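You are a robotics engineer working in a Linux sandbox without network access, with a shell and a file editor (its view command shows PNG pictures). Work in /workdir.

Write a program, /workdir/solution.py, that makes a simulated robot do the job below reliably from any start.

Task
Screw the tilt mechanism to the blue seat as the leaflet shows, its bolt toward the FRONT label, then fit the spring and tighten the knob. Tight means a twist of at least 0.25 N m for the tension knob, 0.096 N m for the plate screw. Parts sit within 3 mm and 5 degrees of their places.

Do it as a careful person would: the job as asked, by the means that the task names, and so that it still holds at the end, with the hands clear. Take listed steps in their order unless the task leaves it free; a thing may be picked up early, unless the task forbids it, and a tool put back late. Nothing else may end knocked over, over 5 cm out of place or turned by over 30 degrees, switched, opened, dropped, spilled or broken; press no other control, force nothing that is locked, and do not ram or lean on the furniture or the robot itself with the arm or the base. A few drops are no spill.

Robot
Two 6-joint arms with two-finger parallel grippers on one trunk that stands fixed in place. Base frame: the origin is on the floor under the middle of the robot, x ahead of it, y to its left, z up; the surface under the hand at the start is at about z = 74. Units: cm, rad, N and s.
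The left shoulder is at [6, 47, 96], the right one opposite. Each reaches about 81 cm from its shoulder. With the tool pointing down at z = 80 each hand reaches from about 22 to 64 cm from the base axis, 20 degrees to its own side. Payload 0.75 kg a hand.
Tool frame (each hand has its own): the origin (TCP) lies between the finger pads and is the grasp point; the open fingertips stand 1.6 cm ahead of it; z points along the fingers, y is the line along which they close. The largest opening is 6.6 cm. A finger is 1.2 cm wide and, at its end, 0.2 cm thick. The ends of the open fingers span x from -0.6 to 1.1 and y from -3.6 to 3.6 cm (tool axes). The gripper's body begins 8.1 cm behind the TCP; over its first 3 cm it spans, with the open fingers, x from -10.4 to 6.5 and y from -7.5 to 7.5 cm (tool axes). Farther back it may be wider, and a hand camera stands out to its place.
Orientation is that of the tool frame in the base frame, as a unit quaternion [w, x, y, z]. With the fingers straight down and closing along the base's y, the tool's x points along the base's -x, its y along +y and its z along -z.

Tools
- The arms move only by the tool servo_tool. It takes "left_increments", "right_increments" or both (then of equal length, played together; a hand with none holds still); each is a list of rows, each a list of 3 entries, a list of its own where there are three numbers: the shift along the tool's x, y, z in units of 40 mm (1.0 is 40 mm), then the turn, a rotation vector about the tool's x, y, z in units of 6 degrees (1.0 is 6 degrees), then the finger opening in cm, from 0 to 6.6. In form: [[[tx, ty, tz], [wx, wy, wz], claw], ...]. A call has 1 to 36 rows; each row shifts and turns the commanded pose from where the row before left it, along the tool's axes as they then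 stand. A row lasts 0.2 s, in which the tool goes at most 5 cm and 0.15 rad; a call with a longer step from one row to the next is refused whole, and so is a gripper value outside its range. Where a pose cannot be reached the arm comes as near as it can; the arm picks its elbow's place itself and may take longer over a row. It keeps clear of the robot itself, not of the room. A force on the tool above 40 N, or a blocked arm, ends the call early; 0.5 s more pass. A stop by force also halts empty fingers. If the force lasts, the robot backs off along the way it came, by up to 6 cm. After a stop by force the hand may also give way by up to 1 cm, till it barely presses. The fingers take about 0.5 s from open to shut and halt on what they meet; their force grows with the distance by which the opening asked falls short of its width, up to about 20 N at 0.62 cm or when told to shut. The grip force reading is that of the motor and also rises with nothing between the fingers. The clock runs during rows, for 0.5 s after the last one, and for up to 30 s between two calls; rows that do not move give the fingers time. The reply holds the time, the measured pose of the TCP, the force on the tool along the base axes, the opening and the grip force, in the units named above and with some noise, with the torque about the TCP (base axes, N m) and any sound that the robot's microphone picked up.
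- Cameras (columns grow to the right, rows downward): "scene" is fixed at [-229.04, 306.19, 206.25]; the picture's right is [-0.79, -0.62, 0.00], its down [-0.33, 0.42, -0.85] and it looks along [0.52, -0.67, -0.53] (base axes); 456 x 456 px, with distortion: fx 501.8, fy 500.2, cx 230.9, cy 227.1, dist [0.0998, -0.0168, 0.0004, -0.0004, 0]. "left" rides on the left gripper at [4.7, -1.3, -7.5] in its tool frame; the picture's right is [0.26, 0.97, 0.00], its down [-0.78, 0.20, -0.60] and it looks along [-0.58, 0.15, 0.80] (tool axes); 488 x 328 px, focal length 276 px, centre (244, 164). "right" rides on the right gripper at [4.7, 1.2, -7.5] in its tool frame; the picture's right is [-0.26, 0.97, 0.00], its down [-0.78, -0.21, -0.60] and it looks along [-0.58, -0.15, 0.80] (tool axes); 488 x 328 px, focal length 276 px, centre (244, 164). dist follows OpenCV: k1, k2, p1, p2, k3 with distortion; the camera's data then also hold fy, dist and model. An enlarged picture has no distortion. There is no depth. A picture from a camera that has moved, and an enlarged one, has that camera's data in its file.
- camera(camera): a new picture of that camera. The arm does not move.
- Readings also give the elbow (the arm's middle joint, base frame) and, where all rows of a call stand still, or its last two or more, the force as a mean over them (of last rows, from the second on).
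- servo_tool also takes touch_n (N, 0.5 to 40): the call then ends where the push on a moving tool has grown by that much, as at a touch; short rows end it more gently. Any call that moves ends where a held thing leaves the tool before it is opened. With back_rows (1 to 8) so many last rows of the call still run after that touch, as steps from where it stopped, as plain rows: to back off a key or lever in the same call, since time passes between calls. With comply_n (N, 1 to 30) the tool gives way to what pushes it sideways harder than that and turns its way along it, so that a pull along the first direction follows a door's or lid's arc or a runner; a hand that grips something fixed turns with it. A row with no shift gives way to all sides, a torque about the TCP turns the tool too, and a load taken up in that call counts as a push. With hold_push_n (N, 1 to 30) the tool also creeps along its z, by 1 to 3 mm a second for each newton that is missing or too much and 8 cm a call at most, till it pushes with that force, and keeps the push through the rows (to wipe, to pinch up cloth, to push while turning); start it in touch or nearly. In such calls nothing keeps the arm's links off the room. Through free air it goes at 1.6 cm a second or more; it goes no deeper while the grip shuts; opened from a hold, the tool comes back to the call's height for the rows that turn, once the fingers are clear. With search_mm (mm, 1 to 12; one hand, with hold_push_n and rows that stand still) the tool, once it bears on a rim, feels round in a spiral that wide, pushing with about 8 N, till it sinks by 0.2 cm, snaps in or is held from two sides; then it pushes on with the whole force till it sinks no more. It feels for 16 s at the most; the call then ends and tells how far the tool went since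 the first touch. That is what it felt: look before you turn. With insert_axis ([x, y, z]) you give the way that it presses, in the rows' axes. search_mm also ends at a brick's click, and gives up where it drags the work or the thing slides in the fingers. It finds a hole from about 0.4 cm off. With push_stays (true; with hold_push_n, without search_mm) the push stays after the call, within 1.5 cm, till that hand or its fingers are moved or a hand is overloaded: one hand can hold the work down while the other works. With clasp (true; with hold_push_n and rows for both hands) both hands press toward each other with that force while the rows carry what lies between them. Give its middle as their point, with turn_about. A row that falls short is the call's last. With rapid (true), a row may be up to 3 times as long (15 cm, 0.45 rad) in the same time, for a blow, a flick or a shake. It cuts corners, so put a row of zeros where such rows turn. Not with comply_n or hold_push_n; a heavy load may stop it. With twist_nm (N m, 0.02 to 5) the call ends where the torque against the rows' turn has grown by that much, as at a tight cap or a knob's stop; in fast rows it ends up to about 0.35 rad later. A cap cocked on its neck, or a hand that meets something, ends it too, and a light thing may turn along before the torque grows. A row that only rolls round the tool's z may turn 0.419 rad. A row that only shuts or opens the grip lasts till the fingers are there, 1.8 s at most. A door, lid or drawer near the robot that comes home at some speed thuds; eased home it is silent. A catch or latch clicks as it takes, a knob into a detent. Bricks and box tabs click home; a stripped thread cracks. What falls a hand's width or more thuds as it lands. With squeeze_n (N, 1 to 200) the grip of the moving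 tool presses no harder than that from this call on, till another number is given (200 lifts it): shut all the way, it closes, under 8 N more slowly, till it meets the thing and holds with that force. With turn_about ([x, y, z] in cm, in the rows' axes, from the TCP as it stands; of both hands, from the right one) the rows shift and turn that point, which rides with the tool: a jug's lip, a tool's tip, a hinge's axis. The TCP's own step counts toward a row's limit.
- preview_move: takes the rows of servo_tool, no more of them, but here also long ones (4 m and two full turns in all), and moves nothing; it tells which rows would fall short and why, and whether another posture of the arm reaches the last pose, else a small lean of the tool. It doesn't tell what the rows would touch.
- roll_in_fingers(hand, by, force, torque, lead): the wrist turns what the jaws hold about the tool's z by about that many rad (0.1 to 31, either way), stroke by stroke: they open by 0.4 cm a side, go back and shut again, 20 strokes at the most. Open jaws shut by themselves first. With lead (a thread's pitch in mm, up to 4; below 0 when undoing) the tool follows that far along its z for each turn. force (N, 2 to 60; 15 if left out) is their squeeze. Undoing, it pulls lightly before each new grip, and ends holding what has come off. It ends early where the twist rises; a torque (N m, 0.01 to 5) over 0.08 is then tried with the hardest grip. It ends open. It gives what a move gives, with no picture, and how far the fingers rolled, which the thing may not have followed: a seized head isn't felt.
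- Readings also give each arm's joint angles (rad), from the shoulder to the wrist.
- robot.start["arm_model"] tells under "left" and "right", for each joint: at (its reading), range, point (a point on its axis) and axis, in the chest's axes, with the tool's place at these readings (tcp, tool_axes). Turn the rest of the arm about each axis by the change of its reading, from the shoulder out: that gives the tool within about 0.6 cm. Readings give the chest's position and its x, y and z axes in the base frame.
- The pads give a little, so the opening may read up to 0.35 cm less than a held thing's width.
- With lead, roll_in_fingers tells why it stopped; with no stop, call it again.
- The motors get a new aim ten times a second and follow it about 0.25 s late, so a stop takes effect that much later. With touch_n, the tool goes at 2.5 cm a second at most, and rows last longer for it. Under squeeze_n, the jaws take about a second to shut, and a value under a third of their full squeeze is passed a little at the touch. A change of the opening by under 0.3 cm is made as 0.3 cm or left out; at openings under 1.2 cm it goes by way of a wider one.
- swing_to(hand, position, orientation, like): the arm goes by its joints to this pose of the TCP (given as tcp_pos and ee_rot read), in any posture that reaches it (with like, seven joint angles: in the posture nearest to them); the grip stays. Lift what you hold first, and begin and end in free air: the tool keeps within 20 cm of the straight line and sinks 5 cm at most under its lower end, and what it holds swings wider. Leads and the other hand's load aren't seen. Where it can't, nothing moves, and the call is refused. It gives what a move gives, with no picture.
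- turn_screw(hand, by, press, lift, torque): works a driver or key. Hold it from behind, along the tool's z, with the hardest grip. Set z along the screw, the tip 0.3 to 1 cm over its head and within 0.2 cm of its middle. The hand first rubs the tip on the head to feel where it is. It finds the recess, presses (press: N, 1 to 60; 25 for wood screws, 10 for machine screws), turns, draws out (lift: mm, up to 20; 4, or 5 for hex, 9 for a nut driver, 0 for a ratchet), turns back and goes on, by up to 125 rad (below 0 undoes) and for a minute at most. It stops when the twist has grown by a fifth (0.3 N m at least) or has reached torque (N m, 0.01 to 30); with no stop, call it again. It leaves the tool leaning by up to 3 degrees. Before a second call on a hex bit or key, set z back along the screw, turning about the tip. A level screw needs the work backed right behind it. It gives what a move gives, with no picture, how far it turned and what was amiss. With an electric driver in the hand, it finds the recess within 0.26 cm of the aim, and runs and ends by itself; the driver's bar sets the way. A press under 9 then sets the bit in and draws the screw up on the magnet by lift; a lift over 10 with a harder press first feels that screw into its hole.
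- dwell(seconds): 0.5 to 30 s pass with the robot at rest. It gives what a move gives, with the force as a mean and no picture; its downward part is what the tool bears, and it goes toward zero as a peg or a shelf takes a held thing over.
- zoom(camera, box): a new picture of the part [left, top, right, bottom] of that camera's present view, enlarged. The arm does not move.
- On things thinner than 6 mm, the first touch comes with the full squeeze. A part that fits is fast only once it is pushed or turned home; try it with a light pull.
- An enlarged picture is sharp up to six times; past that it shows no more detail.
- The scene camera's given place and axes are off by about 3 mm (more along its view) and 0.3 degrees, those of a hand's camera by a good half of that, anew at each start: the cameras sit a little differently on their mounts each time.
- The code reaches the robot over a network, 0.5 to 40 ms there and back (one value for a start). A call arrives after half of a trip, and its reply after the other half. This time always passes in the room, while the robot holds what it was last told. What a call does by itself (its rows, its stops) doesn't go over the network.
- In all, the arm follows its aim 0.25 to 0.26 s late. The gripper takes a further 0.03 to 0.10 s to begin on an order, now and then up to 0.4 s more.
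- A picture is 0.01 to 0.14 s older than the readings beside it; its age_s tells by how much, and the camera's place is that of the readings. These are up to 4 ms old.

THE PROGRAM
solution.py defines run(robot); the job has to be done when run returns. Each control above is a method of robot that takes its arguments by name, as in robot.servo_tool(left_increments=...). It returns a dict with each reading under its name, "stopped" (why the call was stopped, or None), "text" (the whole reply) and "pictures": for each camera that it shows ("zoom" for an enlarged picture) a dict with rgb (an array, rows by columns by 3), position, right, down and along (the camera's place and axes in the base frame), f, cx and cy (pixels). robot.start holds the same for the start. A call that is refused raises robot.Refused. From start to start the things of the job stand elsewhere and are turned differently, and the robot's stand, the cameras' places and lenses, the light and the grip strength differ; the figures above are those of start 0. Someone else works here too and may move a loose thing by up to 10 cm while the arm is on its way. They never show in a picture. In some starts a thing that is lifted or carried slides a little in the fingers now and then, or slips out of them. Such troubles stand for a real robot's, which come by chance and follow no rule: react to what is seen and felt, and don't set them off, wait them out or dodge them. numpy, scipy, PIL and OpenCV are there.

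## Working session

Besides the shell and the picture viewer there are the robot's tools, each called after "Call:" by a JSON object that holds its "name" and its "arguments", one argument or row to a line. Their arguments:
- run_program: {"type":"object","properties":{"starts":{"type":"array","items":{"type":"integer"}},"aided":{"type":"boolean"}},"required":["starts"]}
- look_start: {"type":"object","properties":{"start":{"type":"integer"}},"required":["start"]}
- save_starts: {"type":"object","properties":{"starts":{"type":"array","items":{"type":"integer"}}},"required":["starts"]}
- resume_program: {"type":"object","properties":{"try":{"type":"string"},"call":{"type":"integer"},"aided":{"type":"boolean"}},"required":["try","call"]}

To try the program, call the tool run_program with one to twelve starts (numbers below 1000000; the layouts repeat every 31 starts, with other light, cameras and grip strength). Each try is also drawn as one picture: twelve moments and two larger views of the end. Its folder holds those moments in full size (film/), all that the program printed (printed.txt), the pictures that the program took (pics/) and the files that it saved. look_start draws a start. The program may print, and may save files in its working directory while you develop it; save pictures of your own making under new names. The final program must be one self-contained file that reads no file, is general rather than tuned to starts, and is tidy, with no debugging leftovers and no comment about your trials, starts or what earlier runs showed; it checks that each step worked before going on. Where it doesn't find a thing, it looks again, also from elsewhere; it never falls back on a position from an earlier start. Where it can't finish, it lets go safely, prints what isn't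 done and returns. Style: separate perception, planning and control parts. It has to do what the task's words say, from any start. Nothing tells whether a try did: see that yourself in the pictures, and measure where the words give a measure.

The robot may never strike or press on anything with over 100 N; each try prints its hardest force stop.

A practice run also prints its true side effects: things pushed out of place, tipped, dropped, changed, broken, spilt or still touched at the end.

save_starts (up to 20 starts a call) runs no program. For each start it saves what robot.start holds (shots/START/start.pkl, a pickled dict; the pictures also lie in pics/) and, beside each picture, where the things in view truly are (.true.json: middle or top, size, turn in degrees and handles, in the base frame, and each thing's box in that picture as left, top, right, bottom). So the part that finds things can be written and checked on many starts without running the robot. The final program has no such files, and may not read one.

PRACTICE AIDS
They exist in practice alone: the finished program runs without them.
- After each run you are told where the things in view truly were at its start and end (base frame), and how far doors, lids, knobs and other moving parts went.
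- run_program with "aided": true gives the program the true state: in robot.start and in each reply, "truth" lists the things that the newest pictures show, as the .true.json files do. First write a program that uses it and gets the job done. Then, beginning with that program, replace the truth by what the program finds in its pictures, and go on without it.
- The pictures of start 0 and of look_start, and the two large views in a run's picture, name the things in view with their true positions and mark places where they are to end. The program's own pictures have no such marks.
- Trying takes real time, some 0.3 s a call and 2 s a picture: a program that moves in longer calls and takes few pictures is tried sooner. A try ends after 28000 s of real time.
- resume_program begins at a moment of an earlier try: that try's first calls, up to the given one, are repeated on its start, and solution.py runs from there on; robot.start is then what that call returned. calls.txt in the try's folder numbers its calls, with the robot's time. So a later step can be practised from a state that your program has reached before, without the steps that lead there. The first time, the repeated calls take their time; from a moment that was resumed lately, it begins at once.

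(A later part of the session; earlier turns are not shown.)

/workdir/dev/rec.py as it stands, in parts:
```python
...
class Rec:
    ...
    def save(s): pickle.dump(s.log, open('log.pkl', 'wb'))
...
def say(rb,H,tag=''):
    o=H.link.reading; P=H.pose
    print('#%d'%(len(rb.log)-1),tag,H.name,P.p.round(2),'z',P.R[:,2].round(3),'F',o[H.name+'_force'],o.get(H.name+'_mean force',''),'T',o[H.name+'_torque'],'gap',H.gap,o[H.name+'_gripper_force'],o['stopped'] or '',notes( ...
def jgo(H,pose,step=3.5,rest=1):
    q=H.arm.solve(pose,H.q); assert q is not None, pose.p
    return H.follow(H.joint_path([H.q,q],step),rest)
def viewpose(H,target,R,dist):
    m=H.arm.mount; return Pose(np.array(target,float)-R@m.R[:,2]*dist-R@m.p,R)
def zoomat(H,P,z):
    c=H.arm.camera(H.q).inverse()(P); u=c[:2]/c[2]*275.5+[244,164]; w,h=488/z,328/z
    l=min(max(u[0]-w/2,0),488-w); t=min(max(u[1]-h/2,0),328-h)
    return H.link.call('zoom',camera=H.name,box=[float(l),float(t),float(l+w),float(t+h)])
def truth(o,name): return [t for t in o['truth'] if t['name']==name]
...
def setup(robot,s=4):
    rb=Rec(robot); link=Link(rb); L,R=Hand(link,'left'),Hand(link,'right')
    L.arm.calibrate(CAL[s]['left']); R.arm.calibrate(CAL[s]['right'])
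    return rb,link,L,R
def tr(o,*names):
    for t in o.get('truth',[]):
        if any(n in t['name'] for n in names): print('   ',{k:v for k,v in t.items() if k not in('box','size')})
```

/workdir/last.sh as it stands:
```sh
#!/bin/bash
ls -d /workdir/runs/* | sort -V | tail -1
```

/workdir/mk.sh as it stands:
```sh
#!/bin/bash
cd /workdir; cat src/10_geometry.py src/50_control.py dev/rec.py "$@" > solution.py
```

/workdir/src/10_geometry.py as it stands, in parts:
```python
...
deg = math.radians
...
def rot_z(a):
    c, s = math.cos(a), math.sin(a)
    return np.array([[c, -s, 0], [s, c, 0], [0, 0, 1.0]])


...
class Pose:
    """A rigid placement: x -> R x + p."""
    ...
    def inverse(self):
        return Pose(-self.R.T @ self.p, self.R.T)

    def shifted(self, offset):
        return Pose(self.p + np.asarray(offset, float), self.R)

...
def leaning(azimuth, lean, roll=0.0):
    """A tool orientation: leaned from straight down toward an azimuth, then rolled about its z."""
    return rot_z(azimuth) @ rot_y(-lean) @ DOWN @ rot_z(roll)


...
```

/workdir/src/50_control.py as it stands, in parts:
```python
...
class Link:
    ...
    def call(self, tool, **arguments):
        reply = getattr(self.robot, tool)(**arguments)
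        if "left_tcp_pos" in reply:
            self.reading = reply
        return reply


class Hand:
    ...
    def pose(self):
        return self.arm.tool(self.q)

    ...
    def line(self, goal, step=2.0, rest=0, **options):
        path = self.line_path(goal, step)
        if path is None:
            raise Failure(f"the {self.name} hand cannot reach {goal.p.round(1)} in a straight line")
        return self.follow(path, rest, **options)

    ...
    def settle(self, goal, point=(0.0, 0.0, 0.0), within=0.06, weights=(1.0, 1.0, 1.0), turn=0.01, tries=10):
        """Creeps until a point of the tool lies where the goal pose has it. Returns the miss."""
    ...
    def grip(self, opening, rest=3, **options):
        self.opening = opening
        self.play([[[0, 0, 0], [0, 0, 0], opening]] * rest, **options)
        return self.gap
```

View /workdir/m1.png

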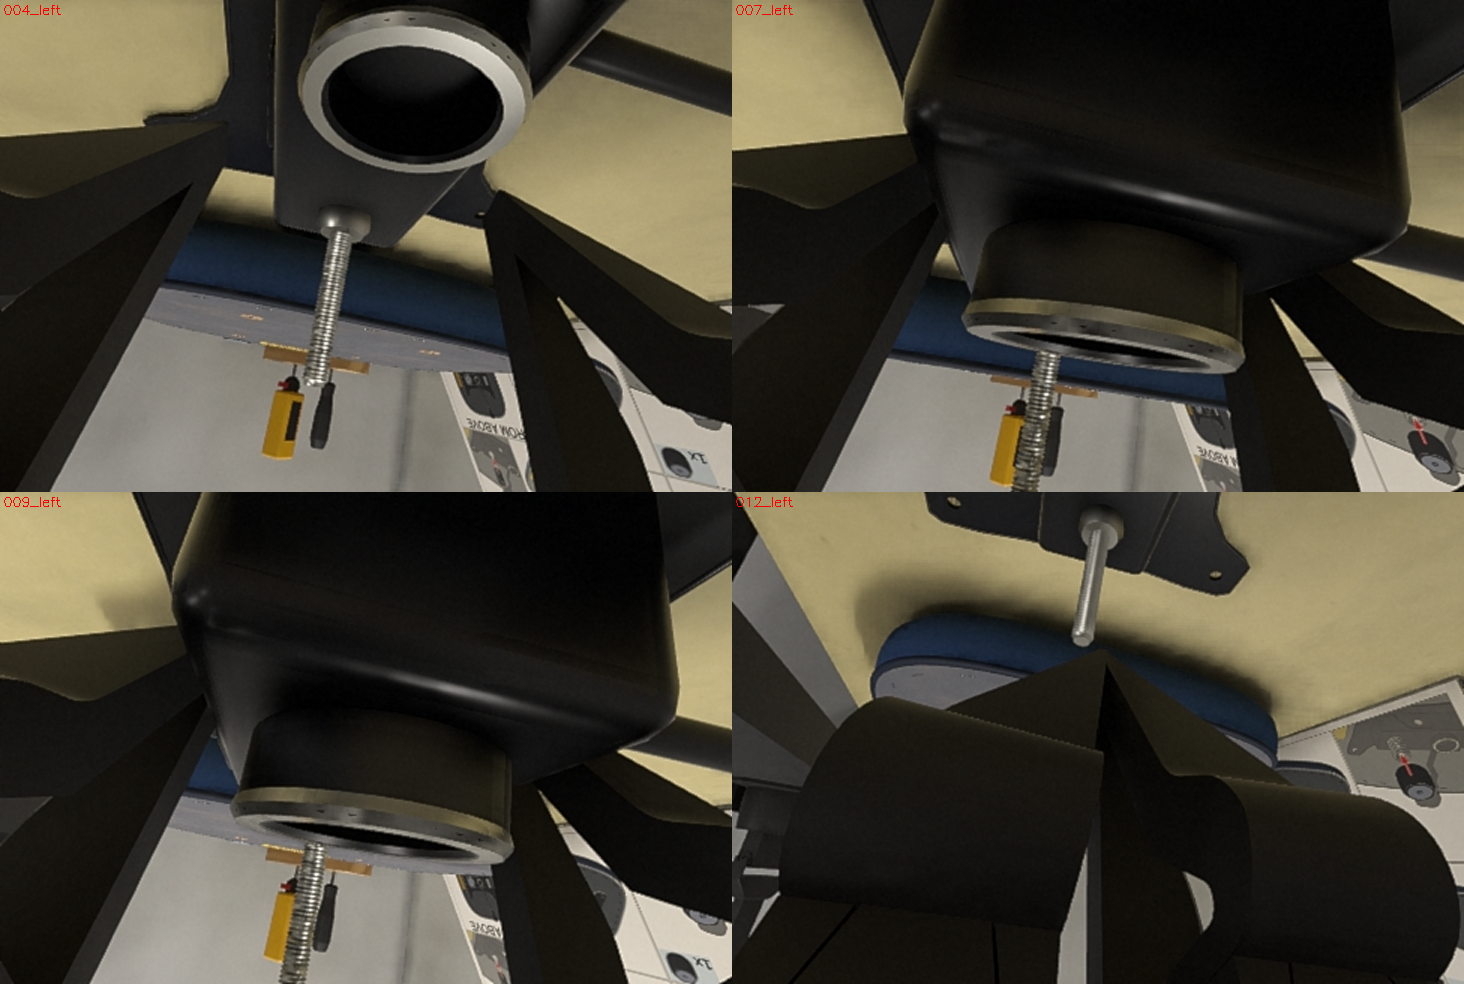

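View /workdir/runs/012_start4/film.png

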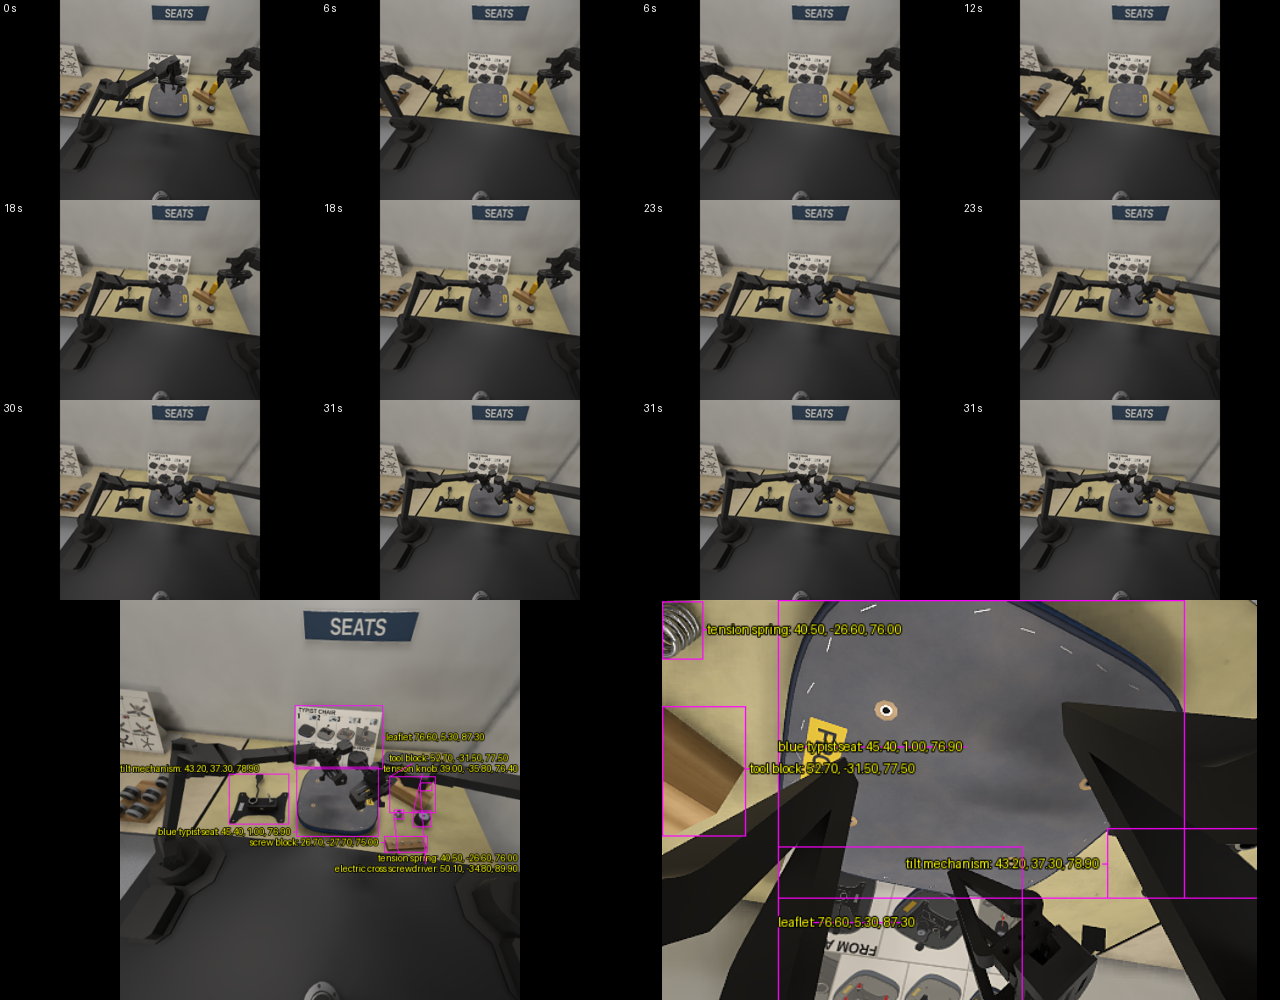

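```bash
cd /workdir && cat > dev/e8.py <<'EOF'
def mech_true(o):
    t=truth(o,'tilt mechanism')[0]; R=rot_z(t['yaw']); c=np.array(t['centre']); print(t)
    return Pose(c-R@[0,5.3,4.9]*1+[0,0,0],R)
def run(robot):
    rb,link,L,R=setup(robot)
    try:
        M=Pose([38.587,36.319,74.],rot_z(deg(-82.6)))
        s=truth(robot.start,'blue typist seat')[0]; print(s); M0=mech_true(robot.start); print(M0.p)
        D=M0.inverse()@M
        S=Pose([s['centre'][0]+0.3,s['centre'][1],79.8],rot_z(s['yaw']))
        for attempt in range(3):
            G=Pose([0.3,0,2.4],leaning(0,deg(35)))
            g=M@G; jgo(L,g.shifted([0,0,10])); say(rb,L,'above')
            L.line(g.shifted([0,0,4])); L.settle(g.shifted([0,0,4]),within=0.12,tries=3); say(rb,L)
            L.line(g,1.0); say(rb,L,'down'); print(g.p)
            L.grip(0); say(rb,L,'grip')
            G=M.inverse()@L.pose; print(G.p)
            for k in range(4):
                o=L.line(L.pose.shifted([0,0,3]),1.0,rest=3); say(rb,L,'lift'); o2=link.call('camera',camera='left'); tr(o2,'mech')
                if o['stopped']: break
            else: break
            L.grip(6.6); M=mech_true(o2)@D
        g=S@G; jgo(L,g.shifted([0,0,5]),2.5); say(rb,L,'over'); tr(link.call('camera',camera='left'),'mech')
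        L.line(g.shifted([0,0,1.5]),1.0); say(rb,L); print(g.p)
        jgo(R,viewpose(R,S.p,leaning(deg(40),deg(10)),36)); tr(link.call('camera',camera='right'),'mech')
        L.settle(g.shifted([0,0,1.0]),within=0.08,tries=6); say(rb,L); tr(link.call('camera',camera='right'),'mech')
        L.line(L.pose.shifted([0,0,-1.5]),0.3,rest=3); say(rb,L); tr(link.call('camera',camera='right'),'mech')
        L.grip(6.6); say(rb,L)
        L.line(L.pose.shifted([0,0,10])); tr(link.call('camera',camera='right'),'mech','seat')
        for a in (-1,1):
            for b in (-1,1): zoomat(R,S([a*10.5,b*7.5,0]),6)
        link.call('camera',camera='scene')
    finally:
        rb.save()
EOF
./mk.sh dev/e8.py
```

```text
(no output)
```

Call:
{"name": "run_program", "arguments": {
  "starts": [4],
  "aided": true
}}

```text
start 4: the program ran to its end; ended at 66 s after 60 calls; force stops 1, the hardest at 40 N; side effects: none; picture: runs/013_start4/film.png
truly, at the start (base frame, cm): blue typist seat middle [45.4, 1.0, 76.9], turned -89.0 degrees; tilt mechanism middle [43.5, 37.0, 78.9], turned -83.0 degrees; tension spring middle [40.5, -26.6, 76.0], turned -73.0 degrees; tension knob middle [39.0, -35.8, 76.4], turned -82.0 degrees; electric cross screwdriver middle [50.1, -34.8, 89.9], turned -127.0 degrees; way bar (green end pushed in: it drives in; red: o middle [49.7, -34.5, 84.8], slid to 0.5 (shut -0.5, open 0.5); cross screwdriver middle [55.2, -28.2, 84.1], turned -127.0 degrees; screw block middle [26.7, -27.7, 75.0], turned -78.0 degrees; tool block middle [52.7, -31.5, 77.5], turned -127.0 degrees
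truly, at the end (base frame, cm): blue typist seat middle [45.4, 1.0, 76.9], turned -89.0 degrees; tilt mechanism middle [48.9, 29.2, 82.0], turned -89.0 degrees; tension spring middle [40.5, -26.6, 76.0], turned -73.0 degrees; tension knob middle [39.0, -35.8, 76.4], turned -82.0 degrees; screw block middle [26.7, -27.7, 75.0], turned -78.0 degrees; cross screwdriver middle [55.2, -28.2, 84.1], turned -127.0 degrees; leaflet middle [76.6, 5.3, 87.3], turned -92.0 degrees; electric cross screwdriver middle [50.1, -34.8, 89.9], turned -127.0 degrees; tool block middle [52.7, -31.5, 77.5], turned -127.0 degrees
truly, parts that move: way bar (green end pushed in: it drives in; red: o slides from -5 (shut) to 5 (open) mm: 5 at the start, 5 to 5 on the way, 5 at the end
49, -0.23, 0.04] gap 0.17 33.1  ['stops so far: 1, the hardest at 40 N']
    {'name': 'tilt mechanism', 'centre': [42.6, 40.4, 83.4], 'yaw': -79.0, 'tilt': 7, 'foot_top_z': [76.9, 89.9]}
#38 lift left [40.44 33.45 88.24] z [ 0.469 -0.242 -0.849] F [0.5, -0.6, -14.1] [0.5, -0.32, -13.63] T [-0.52, -0.25, 0.02] gap 0.17 33.4  ['stops so far: 1, the hardest at 40 N']
    {'name': 'tilt mechanism', 'centre': [42.5, 40.5, 86.3], 'yaw': -78.0, 'tilt': 7, 'foot_top_z': [79.9, 92.8]}
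#40 lift left [40.32 33.47 91.2 ] z [ 0.465 -0.241 -0.852] F [1.8, 0.0, -13.9] [0.88, -0.12, -13.75] T [-0.54, -0.23, 0.07] gap 0.17 32.7  ['stops so far: 1, the hardest at 40 N']
    {'name': 'tilt mechanism', 'centre': [42.4, 40.5, 89.3], 'yaw': -79.0, 'tilt': 6, 'foot_top_z': [82.9, 95.8]}
#42 over left [46.98 18.89 93.63] z [ 0.407 -0.37  -0.835] F [-0.3, 0.0, -0.1]  T [0.02, -0.02, 0.02] gap 0.0 23.2 stopped in row 8 (left hand): the held thing left the tool; the commanded pose is now the measured one ['stops so far: 1, the hardest at 40 N', 'stopped in row 8 (left hand): the held thing left the tool; the commanded pose is now the measured one']
    {'name': 'tilt mechanism', 'centre': [48.9, 29.2, 82.0], 'yaw': -89.0, 'tilt': 16, 'foot_top_z': [74.0, 90.0]}
#44  left [45.88  0.44 87.18] z [ 0.263 -0.475 -0.84 ] F [-2.7, 3.9, 1.1]  T [-0.03, -0.11, -0.02] gap 0.0 23.5  ['stops so far: 1, the hardest at 40 N']
[45.795  0.085 85.768]
    {'name': 'tilt mechanism', 'centre': [48.9, 29.2, 82.0], 'yaw': -89.0, 'tilt': 16, 'foot_top_z': [74.0, 90.0]}
#49  left [45.86  0.1  86.77] z [ 0.256 -0.485 -0.836] F [-3.2, 4.4, 1.3]  T [-0.06, -0.06, 0.01] gap 0.0 23.4  ['stops so far: 1, the hardest at 40 N']
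    {'name': 'tilt mechanism', 'centre': [48.9, 29.2, 82.0], 'yaw': -89.0, 'tilt': 16, 'foot_top_z': [74.0, 90.0]}
#51  left [45.86  0.03 85.44] z [ 0.259 -0.491 -0.832] F [-0.4, 0.3, 1.0] [0.33, -0.23, 1.81] T [0.06, -0.01, -0.04] gap 0.0 22.9  ['stops so far: 1, the hardest at 40 N']
    {'name': 'tilt mechanism', 'centre': [48.9, 29.2, 82.0], 'yaw': -89.0, 'tilt': 16, 'foot_top_z': [74.0, 90.0]}
#53  left [45.86  0.06 85.4 ] z [ 0.259 -0.49  -0.833] F [-0.6, 0.4, 1.1] [-0.39, 0.29, 1.03] T [0.0, 0.02, 0.02] gap 6.6 0.0  ['stops so far: 1, the hardest at 40 N']
    {'name': 'blue typist seat', 'centre': [45.4, 1.0, 76.9], 'yaw': -89.0, 'tilt': 0, 'foot_top_z': [74.0, 79.8]}
    {'name': 'tilt mechanism', 'centre': [48.9, 29.2, 82.0], 'yaw': -89.0, 'tilt': 16, 'foot_top_z': [74.0, 90.0]}
```

```bash
cd /workdir && cat $(./last.sh)/printed.txt | cut -c1-330
```

```text
{'name': 'blue typist seat', 'centre': [45.4, 1.0, 76.9], 'size': [36.0, 38.0, 5.8], 'yaw': -89.0, 'tilt': 0, 'foot_top_z': [74.0, 79.8]}
{'name': 'tilt mechanism', 'centre': [43.5, 37.0, 78.9], 'size': [23.9, 28.4, 9.8], 'yaw': -83.0, 'tilt': 0, 'foot_top_z': [74.0, 83.8]}
[38.368 35.677 74.   ]
#1 above left [38.34 35.74 86.25] z [ 0.068 -0.583 -0.81 ] F [3.6, 0.8, -1.7]  T [-0.02, 0.04, -0.06] gap 6.6 0.1  
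#5  left [38.53 36.06 80.42] z [ 0.076 -0.565 -0.821] F [2.4, 1.0, -2.2]  T [-0.06, 0.07, -0.03] gap 6.6 0.0  
#6 down left [38.57 35.98 76.28] z [ 0.068 -0.568 -0.82 ] F [-2.5, -0.7, 1.8]  T [-0.08, -0.01, -0.01] gap 6.6 0.0  
[38.626 36.021 76.4  ]
#7 grip left [38.68 35.98 76.29] z [ 0.069 -0.566 -0.822] F [-5.3, -0.4, 4.1] [-3.91, -0.43, 3.74] T [-0.05, -0.52, 0.33] gap 5.57 32.9  
[0.347 0.047 2.285]
#8 lift left [38.46 36.11 79.23] z [ 0.064 -0.567 -0.822] F [3.4, -1.1, -9.0] [2.72, -1.02, -7.53] T [-0.03, -0.08, 0.09] gap 5.57 32.9  
    {'name': 'tilt mechanism', 'centre': [43.2, 37.3, 78.9], 'yaw': -83.0, 'tilt': 0, 'foot_top_z': [74.0, 83.8]}
#10 lift left [38.49 36.12 82.41] z [ 0.07  -0.566 -0.822] F [0.4, 0.6, -2.1] [1.09, -0.18, -7.3] T [0.06, -0.04, 0.02] gap 0.0 25.8 stopped in row 6 (left hand): the held thing left the tool; the commanded pose is now the measured one ['stopped in row 6 (left hand): the held thing left the tool; the commanded pose is now the me
    {'name': 'tilt mechanism', 'centre': [42.8, 37.8, 78.9], 'yaw': -83.0, 'tilt': 0, 'foot_top_z': [74.0, 83.8]}
{'name': 'tilt mechanism', 'centre': [42.8, 37.8, 78.9], 'size': [23.9, 28.4, 9.8], 'yaw': -83.0, 'tilt': 0, 'foot_top_z': [74.0, 83.8]}
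#13 above left [37.81 36.83 85.95] z [ 0.063 -0.568 -0.82 ] F [2.3, 0.0, -2.2]  T [0.03, -0.03, 0.05] gap 6.6 0.0  
#17  left [37.96 36.87 80.3 ] z [ 0.074 -0.57  -0.819] F [-0.7, 0.8, 1.9]  T [-0.06, 0.02, -0.05] gap 6.6 0.1  
#18 down left [37.8  36.77 76.3 ] z [ 0.067 -0.572 -0.818] F [-2.3, 0.0, 2.5]  T [-0.06, 0.03, -0.06] gap 6.6 0.0  
[37.926 36.821 76.4  ]
#19 grip left [37.96 36.78 76.32] z [ 0.071 -0.571 -0.818] F [-5.6, -0.1, 5.4] [-4.04, 0.12, 4.25] T [0.03, -0.5, 0.36] gap 5.57 33.1  
[0.349 0.031 2.316]
#20 lift left [37.51 36.92 78.77] z [ 0.055 -0.563 -0.825] F [2.8, -0.3, -14.9] [3.28, -0.32, -13.85] T [0.07, 0.05, 0.09] gap 5.57 32.7  
    {'name': 'tilt mechanism', 'centre': [42.3, 37.9, 81.3], 'yaw': -83.0, 'tilt': 1, 'foot_top_z': [76.1, 86.4]}
#22 lift left [37.48 36.93 81.77] z [ 0.058 -0.562 -0.825] F [0.7, -0.5, -14.3] [1.4, -0.17, -13.69] T [0.09, 0.1, 0.08] gap 5.57 32.8  
    {'name': 'tilt mechanism', 'centre': [42.3, 38.0, 84.3], 'yaw': -83.0, 'tilt': 1, 'foot_top_z': [79.1, 89.4]}
#24 lift left [37.66 36.9  85.45] z [ 0.071 -0.568 -0.82 ] F [0.0, -0.9, -2.1]  T [-0.02, 0.02, 0.04] gap 0.0 23.4 stopped in row 4 (left hand): the held thing left the tool; the commanded pose is now the measured one ['stopped in row 4 (left hand): the held thing left the tool; the commanded pose is now the measured one']
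    {'name': 'tilt mechanism', 'centre': [42.4, 38.1, 78.9], 'yaw': -82.0, 'tilt': 0, 'foot_top_z': [74.0, 83.8]}
{'name': 'tilt mechanism', 'centre': [42.4, 38.1, 78.9], 'size': [23.9, 28.4, 9.8], 'yaw': -82.0, 'tilt': 0, 'foot_top_z': [74.0, 83.8]}
#27 above left [40.4  33.54 85.77] z [ 0.506 -0.243 -0.828] F [3.6, -1.3, -0.4]  T [-0.02, 0.04, -0.08] gap 6.6 0.0  
#31  left [40.78 33.45 80.67] z [ 0.458 -0.24  -0.856] F [-0.7, -0.7, 0.0]  T [0.07, 0.06, 0.07] gap 6.6 0.0  
#32 down left [41.08 33.09 79.97] z [ 0.491 -0.256 -0.833] F [2.0, 0.7, 0.0]  T [-0.2, 0.02, 0.08] gap 6.6 0.3 stopped in row 4 (left hand): the force on the tool passed its limit at 40 N (the readings are from after the stop); the commanded pose is now the measured one ['stops so far: 1, the hardest at 40 N', 'stopped in row 4 
[40.59 33.47 76.4 ]
#33 grip left [40.91 32.89 79.97] z [ 0.484 -0.258 -0.836] F [1.9, -2.2, 0.3] [0.93, -1.9, 0.31] T [0.03, 0.01, -0.02] gap 0.19 31.8  ['stops so far: 1, the hardest at 40 N']
[ 0.836 -0.385  5.968]
#34 lift left [40.73 33.44 82.55] z [ 0.479 -0.247 -0.843] F [1.9, 0.4, -10.4] [2.53, -0.32, -10.31] T [-0.57, -0.15, -0.01] gap 0.17 32.8  ['stops so far: 1, the hardest at 40 N']
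    {'name': 'tilt mechanism', 'centre': [42.8, 40.5, 80.7], 'yaw': -78.0, 'tilt': 7, 'foot_top_z': [74.3, 87.1]}
#36 lift left [40.51 33.41 85.34] z [ 0.468 -0.247 -0.849] F [0.7, -1.1, -12.5] [0.25, -1.36, -11.82] T [-0.49, -0.23, 0.04] gap 0.17 33.1  ['stops so far: 1, the hardest at 40 N']
    {'name': 'tilt mechanism', 'centre': [42.6, 40.4, 83.4], 'yaw': -79.0, 'tilt': 7, 'foot_top_z': [76.9, 89.9]}
#38 lift left [40.44 33.45 88.24] z [ 0.469 -0.242 -0.849] F [0.5, -0.6, -14.1] [0.5, -0.32, -13.63] T [-0.52, -0.25, 0.02] gap 0.17 33.4  ['stops so far: 1, the hardest at 40 N']
    {'name': 'tilt mechanism', 'centre': [42.5, 40.5, 86.3], 'yaw': -78.0, 'tilt': 7, 'foot_top_z': [79.9, 92.8]}
#40 lift left [40.32 33.47 91.2 ] z [ 0.465 -0.241 -0.852] F [1.8, 0.0, -13.9] [0.88, -0.12, -13.75] T [-0.54, -0.23, 0.07] gap 0.17 32.7  ['stops so far: 1, the hardest at 40 N']
    {'name': 'tilt mechanism', 'centre': [42.4, 40.5, 89.3], 'yaw': -79.0, 'tilt': 6, 'foot_top_z': [82.9, 95.8]}
#42 over left [46.98 18.89 93.63] z [ 0.407 -0.37  -0.835] F [-0.3, 0.0, -0.1]  T [0.02, -0.02, 0.02] gap 0.0 23.2 stopped in row 8 (left hand): the held thing left the tool; the commanded pose is now the measured one ['stops so far: 1, the hardest at 40 N', 'stopped in row 8 (left hand): the held thing left the tool; the comman
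    {'name': 'tilt mechanism', 'centre': [48.9, 29.2, 82.0], 'yaw': -89.0, 'tilt': 16, 'foot_top_z': [74.0, 90.0]}
#44  left [45.88  0.44 87.18] z [ 0.263 -0.475 -0.84 ] F [-2.7, 3.9, 1.1]  T [-0.03, -0.11, -0.02] gap 0.0 23.5  ['stops so far: 1, the hardest at 40 N']
[45.795  0.085 85.768]
    {'name': 'tilt mechanism', 'centre': [48.9, 29.2, 82.0], 'yaw': -89.0, 'tilt': 16, 'foot_top_z': [74.0, 90.0]}
#49  left [45.86  0.1  86.77] z [ 0.256 -0.485 -0.836] F [-3.2, 4.4, 1.3]  T [-0.06, -0.06, 0.01] gap 0.0 23.4  ['stops so far: 1, the hardest at 40 N']
    {'name': 'tilt mechanism', 'centre': [48.9, 29.2, 82.0], 'yaw': -89.0, 'tilt': 16, 'foot_top_z': [74.0, 90.0]}
#51  left [45.86  0.03 85.44] z [ 0.259 -0.491 -0.832] F [-0.4, 0.3, 1.0] [0.33, -0.23, 1.81] T [0.06, -0.01, -0.04] gap 0.0 22.9  ['stops so far: 1, the hardest at 40 N']
    {'name': 'tilt mechanism', 'centre': [48.9, 29.2, 82.0], 'yaw': -89.0, 'tilt': 16, 'foot_top_z': [74.0, 90.0]}
#53  left [45.86  0.06 85.4 ] z [ 0.259 -0.49  -0.833] F [-0.6, 0.4, 1.1] [-0.39, 0.29, 1.03] T [0.0, 0.02, 0.02] gap 6.6 0.0  ['stops so far: 1, the hardest at 40 N']
    {'name': 'blue typist seat', 'centre': [45.4, 1.0, 76.9], 'yaw': -89.0, 'tilt': 0, 'foot_top_z': [74.0, 79.8]}
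    {'name': 'tilt mechanism', 'centre': [48.9, 29.2, 82.0], 'yaw': -89.0, 'tilt': 16, 'foot_top_z': [74.0, 90.0]}
```

```bash
cd /workdir && cat >> dev/rec.py <<'EOF'
def which(robot):
    s=truth(robot.start,'blue typist seat')[0]['centre']
    return 4 if abs(s[0]-45.4)<0.2 else 8
def mech_true(o):
    t=truth(o,'tilt mechanism')[0]; R=rot_z(deg(t['yaw'])); c=np.array(t['centre'])
    return Pose(c-R@[0,5.3,4.9]+[0.3,0,0],R)
def seat_true(o):
    s=truth(o,'blue typist seat')[0]
    return Pose([s['centre'][0]+0.3,s['centre'][1],79.8],rot_z(deg(s['yaw'])))
def notes(o): return [l[:150] for l in o['text'].split('\n') if not any(l.startswith(k) for k in ('t:','left_','right_','chest','head pan','left joints','right joints','stops so far','stopped in'))]
def tr(o,*names):
    for t in o.get('truth',[]):
        if any(n in t['name'] for n in names): print('     ',t['name'][:22],t['centre'],'yaw',t.get('yaw'),'tilt',t.get('tilt'),t.get('now',''))
EOF
cat > dev/e8.py <<'EOF'
def run(robot):
    rb,link,L,R=setup(robot,which(robot))
    try:
        M=mech_true(robot.start); print(M.p)
        for attempt,(gx,lean) in enumerate([(0.3,35),(0.5,0),(0.0,20)]):
            G=Pose([gx,0,2.3],leaning(0,deg(lean)))
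            g=M@G; jgo(L,g.shifted([0,0,10]))
            L.line(g.shifted([0,0,4])); L.settle(g.shifted([0,0,4]),within=0.12,tries=3)
            L.line(g,1.0)
            L.grip(0); say(rb,L,'grip')
            G=M.inverse()@L.pose; print(G.p)
            for k,(dz,st) in enumerate([(1.5,0.25),(1.5,0.25),(0,0),(-1.5,0.5),(2,1),(-2,2),(3,3)]):
                if dz: o=L.line(L.pose.shifted([0,0,dz]),st,rest=3)
                else: o=link.call('dwell',seconds=10)
                say(rb,L,'lift %s'%dz); o2=link.call('camera',camera='left'); tr(o2,'mech')
                if o['stopped']: break
            else:
                L.line(g.shifted([0,0,-0.3]),0.5); o2=link.call('camera',camera='left')
            L.grip(6.6); L.line(L.pose.shifted([0,0,6])); M=mech_true(link.call('camera',camera='left'))
    finally:
        rb.save()
EOF
./mk.sh dev/e8.py
```

```text
(no output)
```

Call:
{"name": "run_program", "arguments": {
  "starts": [4,8],
  "aided": true
}}

```text
start 4: the program ran to its end; ended at 105 s after 76 calls; force stops 0; side effects: none; picture: runs/014_start4/film.png
truly, at the start (base frame, cm): blue typist seat middle [45.4, 1.0, 76.9], turned -89.0 degrees; tilt mechanism middle [43.5, 37.0, 78.9], turned -83.0 degrees; tension spring middle [40.5, -26.6, 76.0], turned -73.0 degrees; tension knob middle [39.0, -35.8, 76.4], turned -82.0 degrees; electric cross screwdriver middle [50.1, -34.8, 89.9], turned -127.0 degrees; way bar (green end pushed in: it drives in; red: o middle [49.7, -34.5, 84.8], slid to 0.5 (shut -0.5, open 0.5); cross screwdriver middle [55.2, -28.2, 84.1], turned -127.0 degrees; screw block middle [26.7, -27.7, 75.0], turned -78.0 degrees; tool block middle [52.7, -31.5, 77.5], turned -127.0 degrees
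truly, at the end (base frame, cm): blue typist seat middle [45.4, 1.0, 76.9], turned -89.0 degrees; tilt mechanism middle [43.7, 36.8, 78.9], turned -82.0 degrees; tension spring middle [40.5, -26.6, 76.0], turned -73.0 degrees; tension knob middle [39.0, -35.8, 76.4], turned -82.0 degrees; electric cross screwdriver middle [50.1, -34.8, 89.9], turned -127.0 degrees; way bar (green end pushed in: it drives in; red: o middle [49.7, -34.5, 84.8], slid to 0.5 (shut -0.5, open 0.5); cross screwdriver middle [55.2, -28.2, 84.1], turned -127.0 degrees; screw block middle [26.7, -27.7, 75.0], turned -78.0 degrees; tool block middle [52.7, -31.5, 77.5], turned -127.0 degrees
truly, parts that move: way bar (green end pushed in: it drives in; red: o slides from -5 (shut) to 5 (open) mm: 5 at the start, 5 to 5 on the way, 5 at the end
 z [-0.017  0.01  -1.   ] F [1.6, -0.9, -12.4] [1.48, -0.52, -13.25] T [0.02, 0.09, 0.02] gap 5.57 31.8  
      tilt mechanism [43.0, 37.1, 81.4] yaw -82.0 tilt 1 
#38 lift -1.5 left [38.14 35.82 77.29] z [-0.012  0.009 -1.   ] F [-0.3, 0.2, -8.4] [-0.17, 0.28, -8.2] T [0.04, 0.13, 0.01] gap 5.57 33.3  
      tilt mechanism [43.0, 37.1, 79.8] yaw -82.0 tilt 1 
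#40 lift 2 left [37.87 35.86 79.  ] z [-0.024  0.009 -1.   ] F [1.0, -0.2, -14.0] [0.46, -0.22, -13.2] T [-0.04, 0.05, 0.0] gap 5.57 33.2  
      tilt mechanism [42.7, 37.1, 81.5] yaw -82.0 tilt 1 
#42 lift -2 left [38.08 35.76 77.43] z [-0.018  0.007 -1.   ] F [0.7, -0.1, -8.8] [0.45, -0.11, -8.66] T [0.08, 0.19, -0.01] gap 5.57 33.4  
      tilt mechanism [42.9, 37.0, 80.0] yaw -82.0 tilt 1 
#44 lift 3 left [37.82 35.89 80.11] z [-0.028  0.011 -1.   ] F [0.8, -0.1, -12.8] [0.25, -0.04, -13.51] T [0.02, 0.03, -0.04] gap 5.57 33.3  
      tilt mechanism [42.7, 37.1, 82.6] yaw -82.0 tilt 2 
#57 grip left [38.79 36.13 76.36] z [ 0.055 -0.341 -0.939] F [0.6, 1.3, 8.3] [0.79, 1.07, 7.01] T [0.09, 0.64, -0.27] gap 5.57 32.5  
[0.048 0.135 2.363]
#58 lift 1.5 left [38.36 36.27 77.34] z [ 0.037 -0.334 -0.942] F [2.5, 0.0, -13.5] [3.42, -0.43, -13.9] T [0.07, 0.04, 0.03] gap 5.57 33.2  
      tilt mechanism [43.3, 37.1, 79.8] yaw -82.0 tilt 1 
#60 lift 1.5 left [38.28 36.31 78.77] z [ 0.033 -0.333 -0.942] F [0.6, 0.4, -12.7] [1.4, -0.54, -13.6] T [0.05, 0.04, 0.02] gap 5.57 32.7  
      tilt mechanism [43.2, 37.1, 81.2] yaw -82.0 tilt 1 
#62 lift 0 left [38.43 36.3  79.  ] z [ 0.038 -0.334 -0.942] F [1.9, -0.3, -12.5] [1.3, -0.27, -13.44] T [0.06, 0.08, 0.02] gap 5.57 33.3  
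      tilt mechanism [43.3, 37.1, 81.5] yaw -82.0 tilt 1 
#64 lift -1.5 left [38.45 36.28 77.45] z [ 0.046 -0.335 -0.941] F [0.2, 0.4, -9.1] [0.1, -0.01, -8.58] T [0.04, 0.05, 0.04] gap 5.57 32.7  
      tilt mechanism [43.3, 37.1, 79.9] yaw -82.0 tilt 0 
#66 lift 2 left [38.27 36.37 79.29] z [ 0.033 -0.334 -0.942] F [1.1, 0.0, -14.1] [0.43, -0.23, -13.6] T [0.05, 0.09, 0.03] gap 5.57 33.1  
      tilt mechanism [43.2, 37.2, 81.7] yaw -82.0 tilt 1 
#68 lift -2 left [38.43 36.32 77.54] z [ 0.042 -0.337 -0.941] F [0.8, 0.8, -8.1] [0.72, -0.12, -8.22] T [0.02, 0.18, -0.1] gap 5.57 32.8  
      tilt mechanism [43.3, 37.1, 80.0] yaw -82.0 tilt 1 
#70 lift 3 left [38.32 36.38 80.5 ] z [ 0.045 -0.335 -0.941] F [1.9, -0.2, -13.5] [2.07, -0.17, -12.94] T [0.06, 0.04, 0.06] gap 5.57 33.6  
      tilt mechanism [43.2, 37.2, 83.0] yaw -81.0 tilt 1

start 8: the program ran to its end; ended at 107 s after 78 calls; force stops 0; side effects: none; picture: runs/014_start8/film.png
truly, at the start (base frame, cm): blue typist seat middle [41.3, -1.5, 76.9], turned -93.0 degrees; tilt mechanism middle [46.1, 38.0, 78.9], turned -72.0 degrees; tension spring middle [37.7, -23.9, 76.0], turned -92.0 degrees; tension knob middle [37.1, -34.1, 76.4], turned 41.0 degrees; electric cross screwdriver middle [46.6, -41.3, 89.9], turned -93.0 degrees; way bar (green end pushed in: it drives in; red: o middle [46.1, -41.2, 84.8], slid to 0.5 (shut -0.5, open 0.5); cross screwdriver middle [47.0, -32.9, 84.1], turned -93.0 degrees; tool block middle [46.9, -37.0, 77.5], turned -93.0 degrees; screw block middle [26.6, -33.6, 75.0], turned -78.0 degrees; leaflet middle [77.0, 3.8, 87.3], turned -94.0 degrees
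truly, at the end (base frame, cm): blue typist seat middle [41.3, -1.5, 76.9], turned -93.0 degrees; tilt mechanism middle [46.9, 37.9, 78.9], turned -72.0 degrees; tension spring middle [37.7, -23.9, 76.0], turned -92.0 degrees; tension knob middle [37.1, -34.1, 76.4], turned 41.0 degrees; electric cross screwdriver middle [46.6, -41.3, 89.9], turned -93.0 degrees; way bar (green end pushed in: it drives in; red: o middle [46.1, -41.2, 84.8], slid to 0.5 (shut -0.5, open 0.5); cross screwdriver middle [47.0, -32.9, 84.1], turned -93.0 degrees; tool block middle [46.9, -37.0, 77.5], turned -93.0 degrees; screw block middle [26.6, -33.6, 75.0], turned -78.0 degrees
truly, parts that move: way bar (green end pushed in: it drives in; red: o slides from -5 (shut) to 5 (open) mm: 5 at the start, 5 to 5 on the way, 5 at the end; electric cross screwdriver shaft turns from 0 (shut) to 360 (open) degrees: 0 at the start, 0 to 0 on the way, 0 at the end
 0.005 -1.   ] F [1.3, -0.5, -12.3] [1.5, -0.58, -13.32] T [-0.03, 0.05, 0.05] gap 5.59 22.2  
      tilt mechanism [45.9, 37.9, 81.3] yaw -72.0 tilt 1 
#40 lift -1.5 left [41.11 35.79 77.05] z [-0.015  0.007 -1.   ] F [0.3, -0.9, -9.6] [0.52, -0.04, -8.71] T [0.0, 0.24, 0.03] gap 5.59 21.3  
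      tilt mechanism [45.8, 38.0, 79.8] yaw -72.0 tilt 0 
#42 lift 2 left [40.84 35.95 78.64] z [-0.028  0.011 -1.   ] F [1.5, -0.7, -13.9] [-0.08, -0.01, -13.36] T [-0.01, -0.01, 0.0] gap 5.59 22.2  
      tilt mechanism [45.5, 38.1, 81.3] yaw -72.0 tilt 1 
#44 lift -2 left [41.08 35.85 76.91] z [-0.02   0.007 -1.   ] F [-0.2, 0.3, -8.0] [0.34, 0.28, -8.55] T [0.06, 0.21, 0.0] gap 5.59 22.0  
      tilt mechanism [45.8, 38.0, 79.6] yaw -72.0 tilt 1 
#46 lift 3 left [40.86 35.96 79.58] z [-0.023  0.009 -1.   ] F [0.4, 0.2, -14.4] [0.66, -0.41, -13.38] T [-0.06, -0.05, 0.02] gap 5.59 21.9  
      tilt mechanism [45.5, 38.1, 82.3] yaw -72.0 tilt 1 
#59 grip left [41.67 35.9  76.19] z [ 0.105 -0.325 -0.94 ] F [-6.5, 2.2, 7.8] [-4.89, 2.03, 7.04] T [-0.09, 0.05, 0.01] gap 5.59 21.6  
[ 0.122 -0.135  2.195]
#60 lift 1.5 left [41.26 35.99 77.07] z [ 0.088 -0.32  -0.943] F [3.1, -1.1, -13.7] [3.49, -0.85, -14.08] T [0.02, 0.01, 0.05] gap 5.59 22.2  
      tilt mechanism [46.1, 37.8, 79.7] yaw -73.0 tilt 1 
#62 lift 1.5 left [40.97 36.05 78.43] z [ 0.073 -0.32  -0.945] F [-0.1, -0.7, -13.9] [0.16, -0.25, -13.98] T [0.02, 0.03, 0.08] gap 5.59 22.1  
      tilt mechanism [45.8, 37.8, 81.0] yaw -73.0 tilt 1 
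#64 lift 0 left [41.28 36.03 78.75] z [ 0.082 -0.322 -0.943] F [0.6, -0.3, -12.8] [0.53, -0.31, -13.24] T [-0.01, 0.07, 0.0] gap 5.59 21.9  
      tilt mechanism [46.1, 37.8, 81.3] yaw -73.0 tilt 1 
#66 lift -1.5 left [41.29 36.04 77.28] z [ 0.089 -0.322 -0.943] F [1.1, -0.8, -7.7] [0.57, 0.21, -8.43] T [0.01, 0.2, -0.04] gap 5.59 22.0  
      tilt mechanism [46.1, 37.8, 79.9] yaw -72.0 tilt 1 
#68 lift 2 left [41.16 36.1  79.05] z [ 0.085 -0.318 -0.944] F [2.1, -0.4, -13.9] [1.68, -0.19, -13.58] T [0.05, 0.0, 0.03] gap 5.59 21.6  
      tilt mechanism [46.0, 37.9, 81.6] yaw -72.0 tilt 1 
#70 lift -2 left [41.18 35.99 77.22] z [ 0.088 -0.324 -0.942] F [-0.3, 0.3, -8.2] [0.41, -0.11, -8.18] T [0.02, 0.13, 0.01] gap 5.59 22.2  
      tilt mechanism [46.0, 37.8, 79.8] yaw -72.0 tilt 1 
#72 lift 3 left [41.07 36.1  79.91] z [ 0.077 -0.32  -0.944] F [0.4, 0.2, -14.0] [0.4, -0.3, -13.6] T [0.04, 0.03, 0.04] gap 5.59 22.1  
      tilt mechanism [45.9, 37.9, 82.5] yaw -73.0 tilt 1
```

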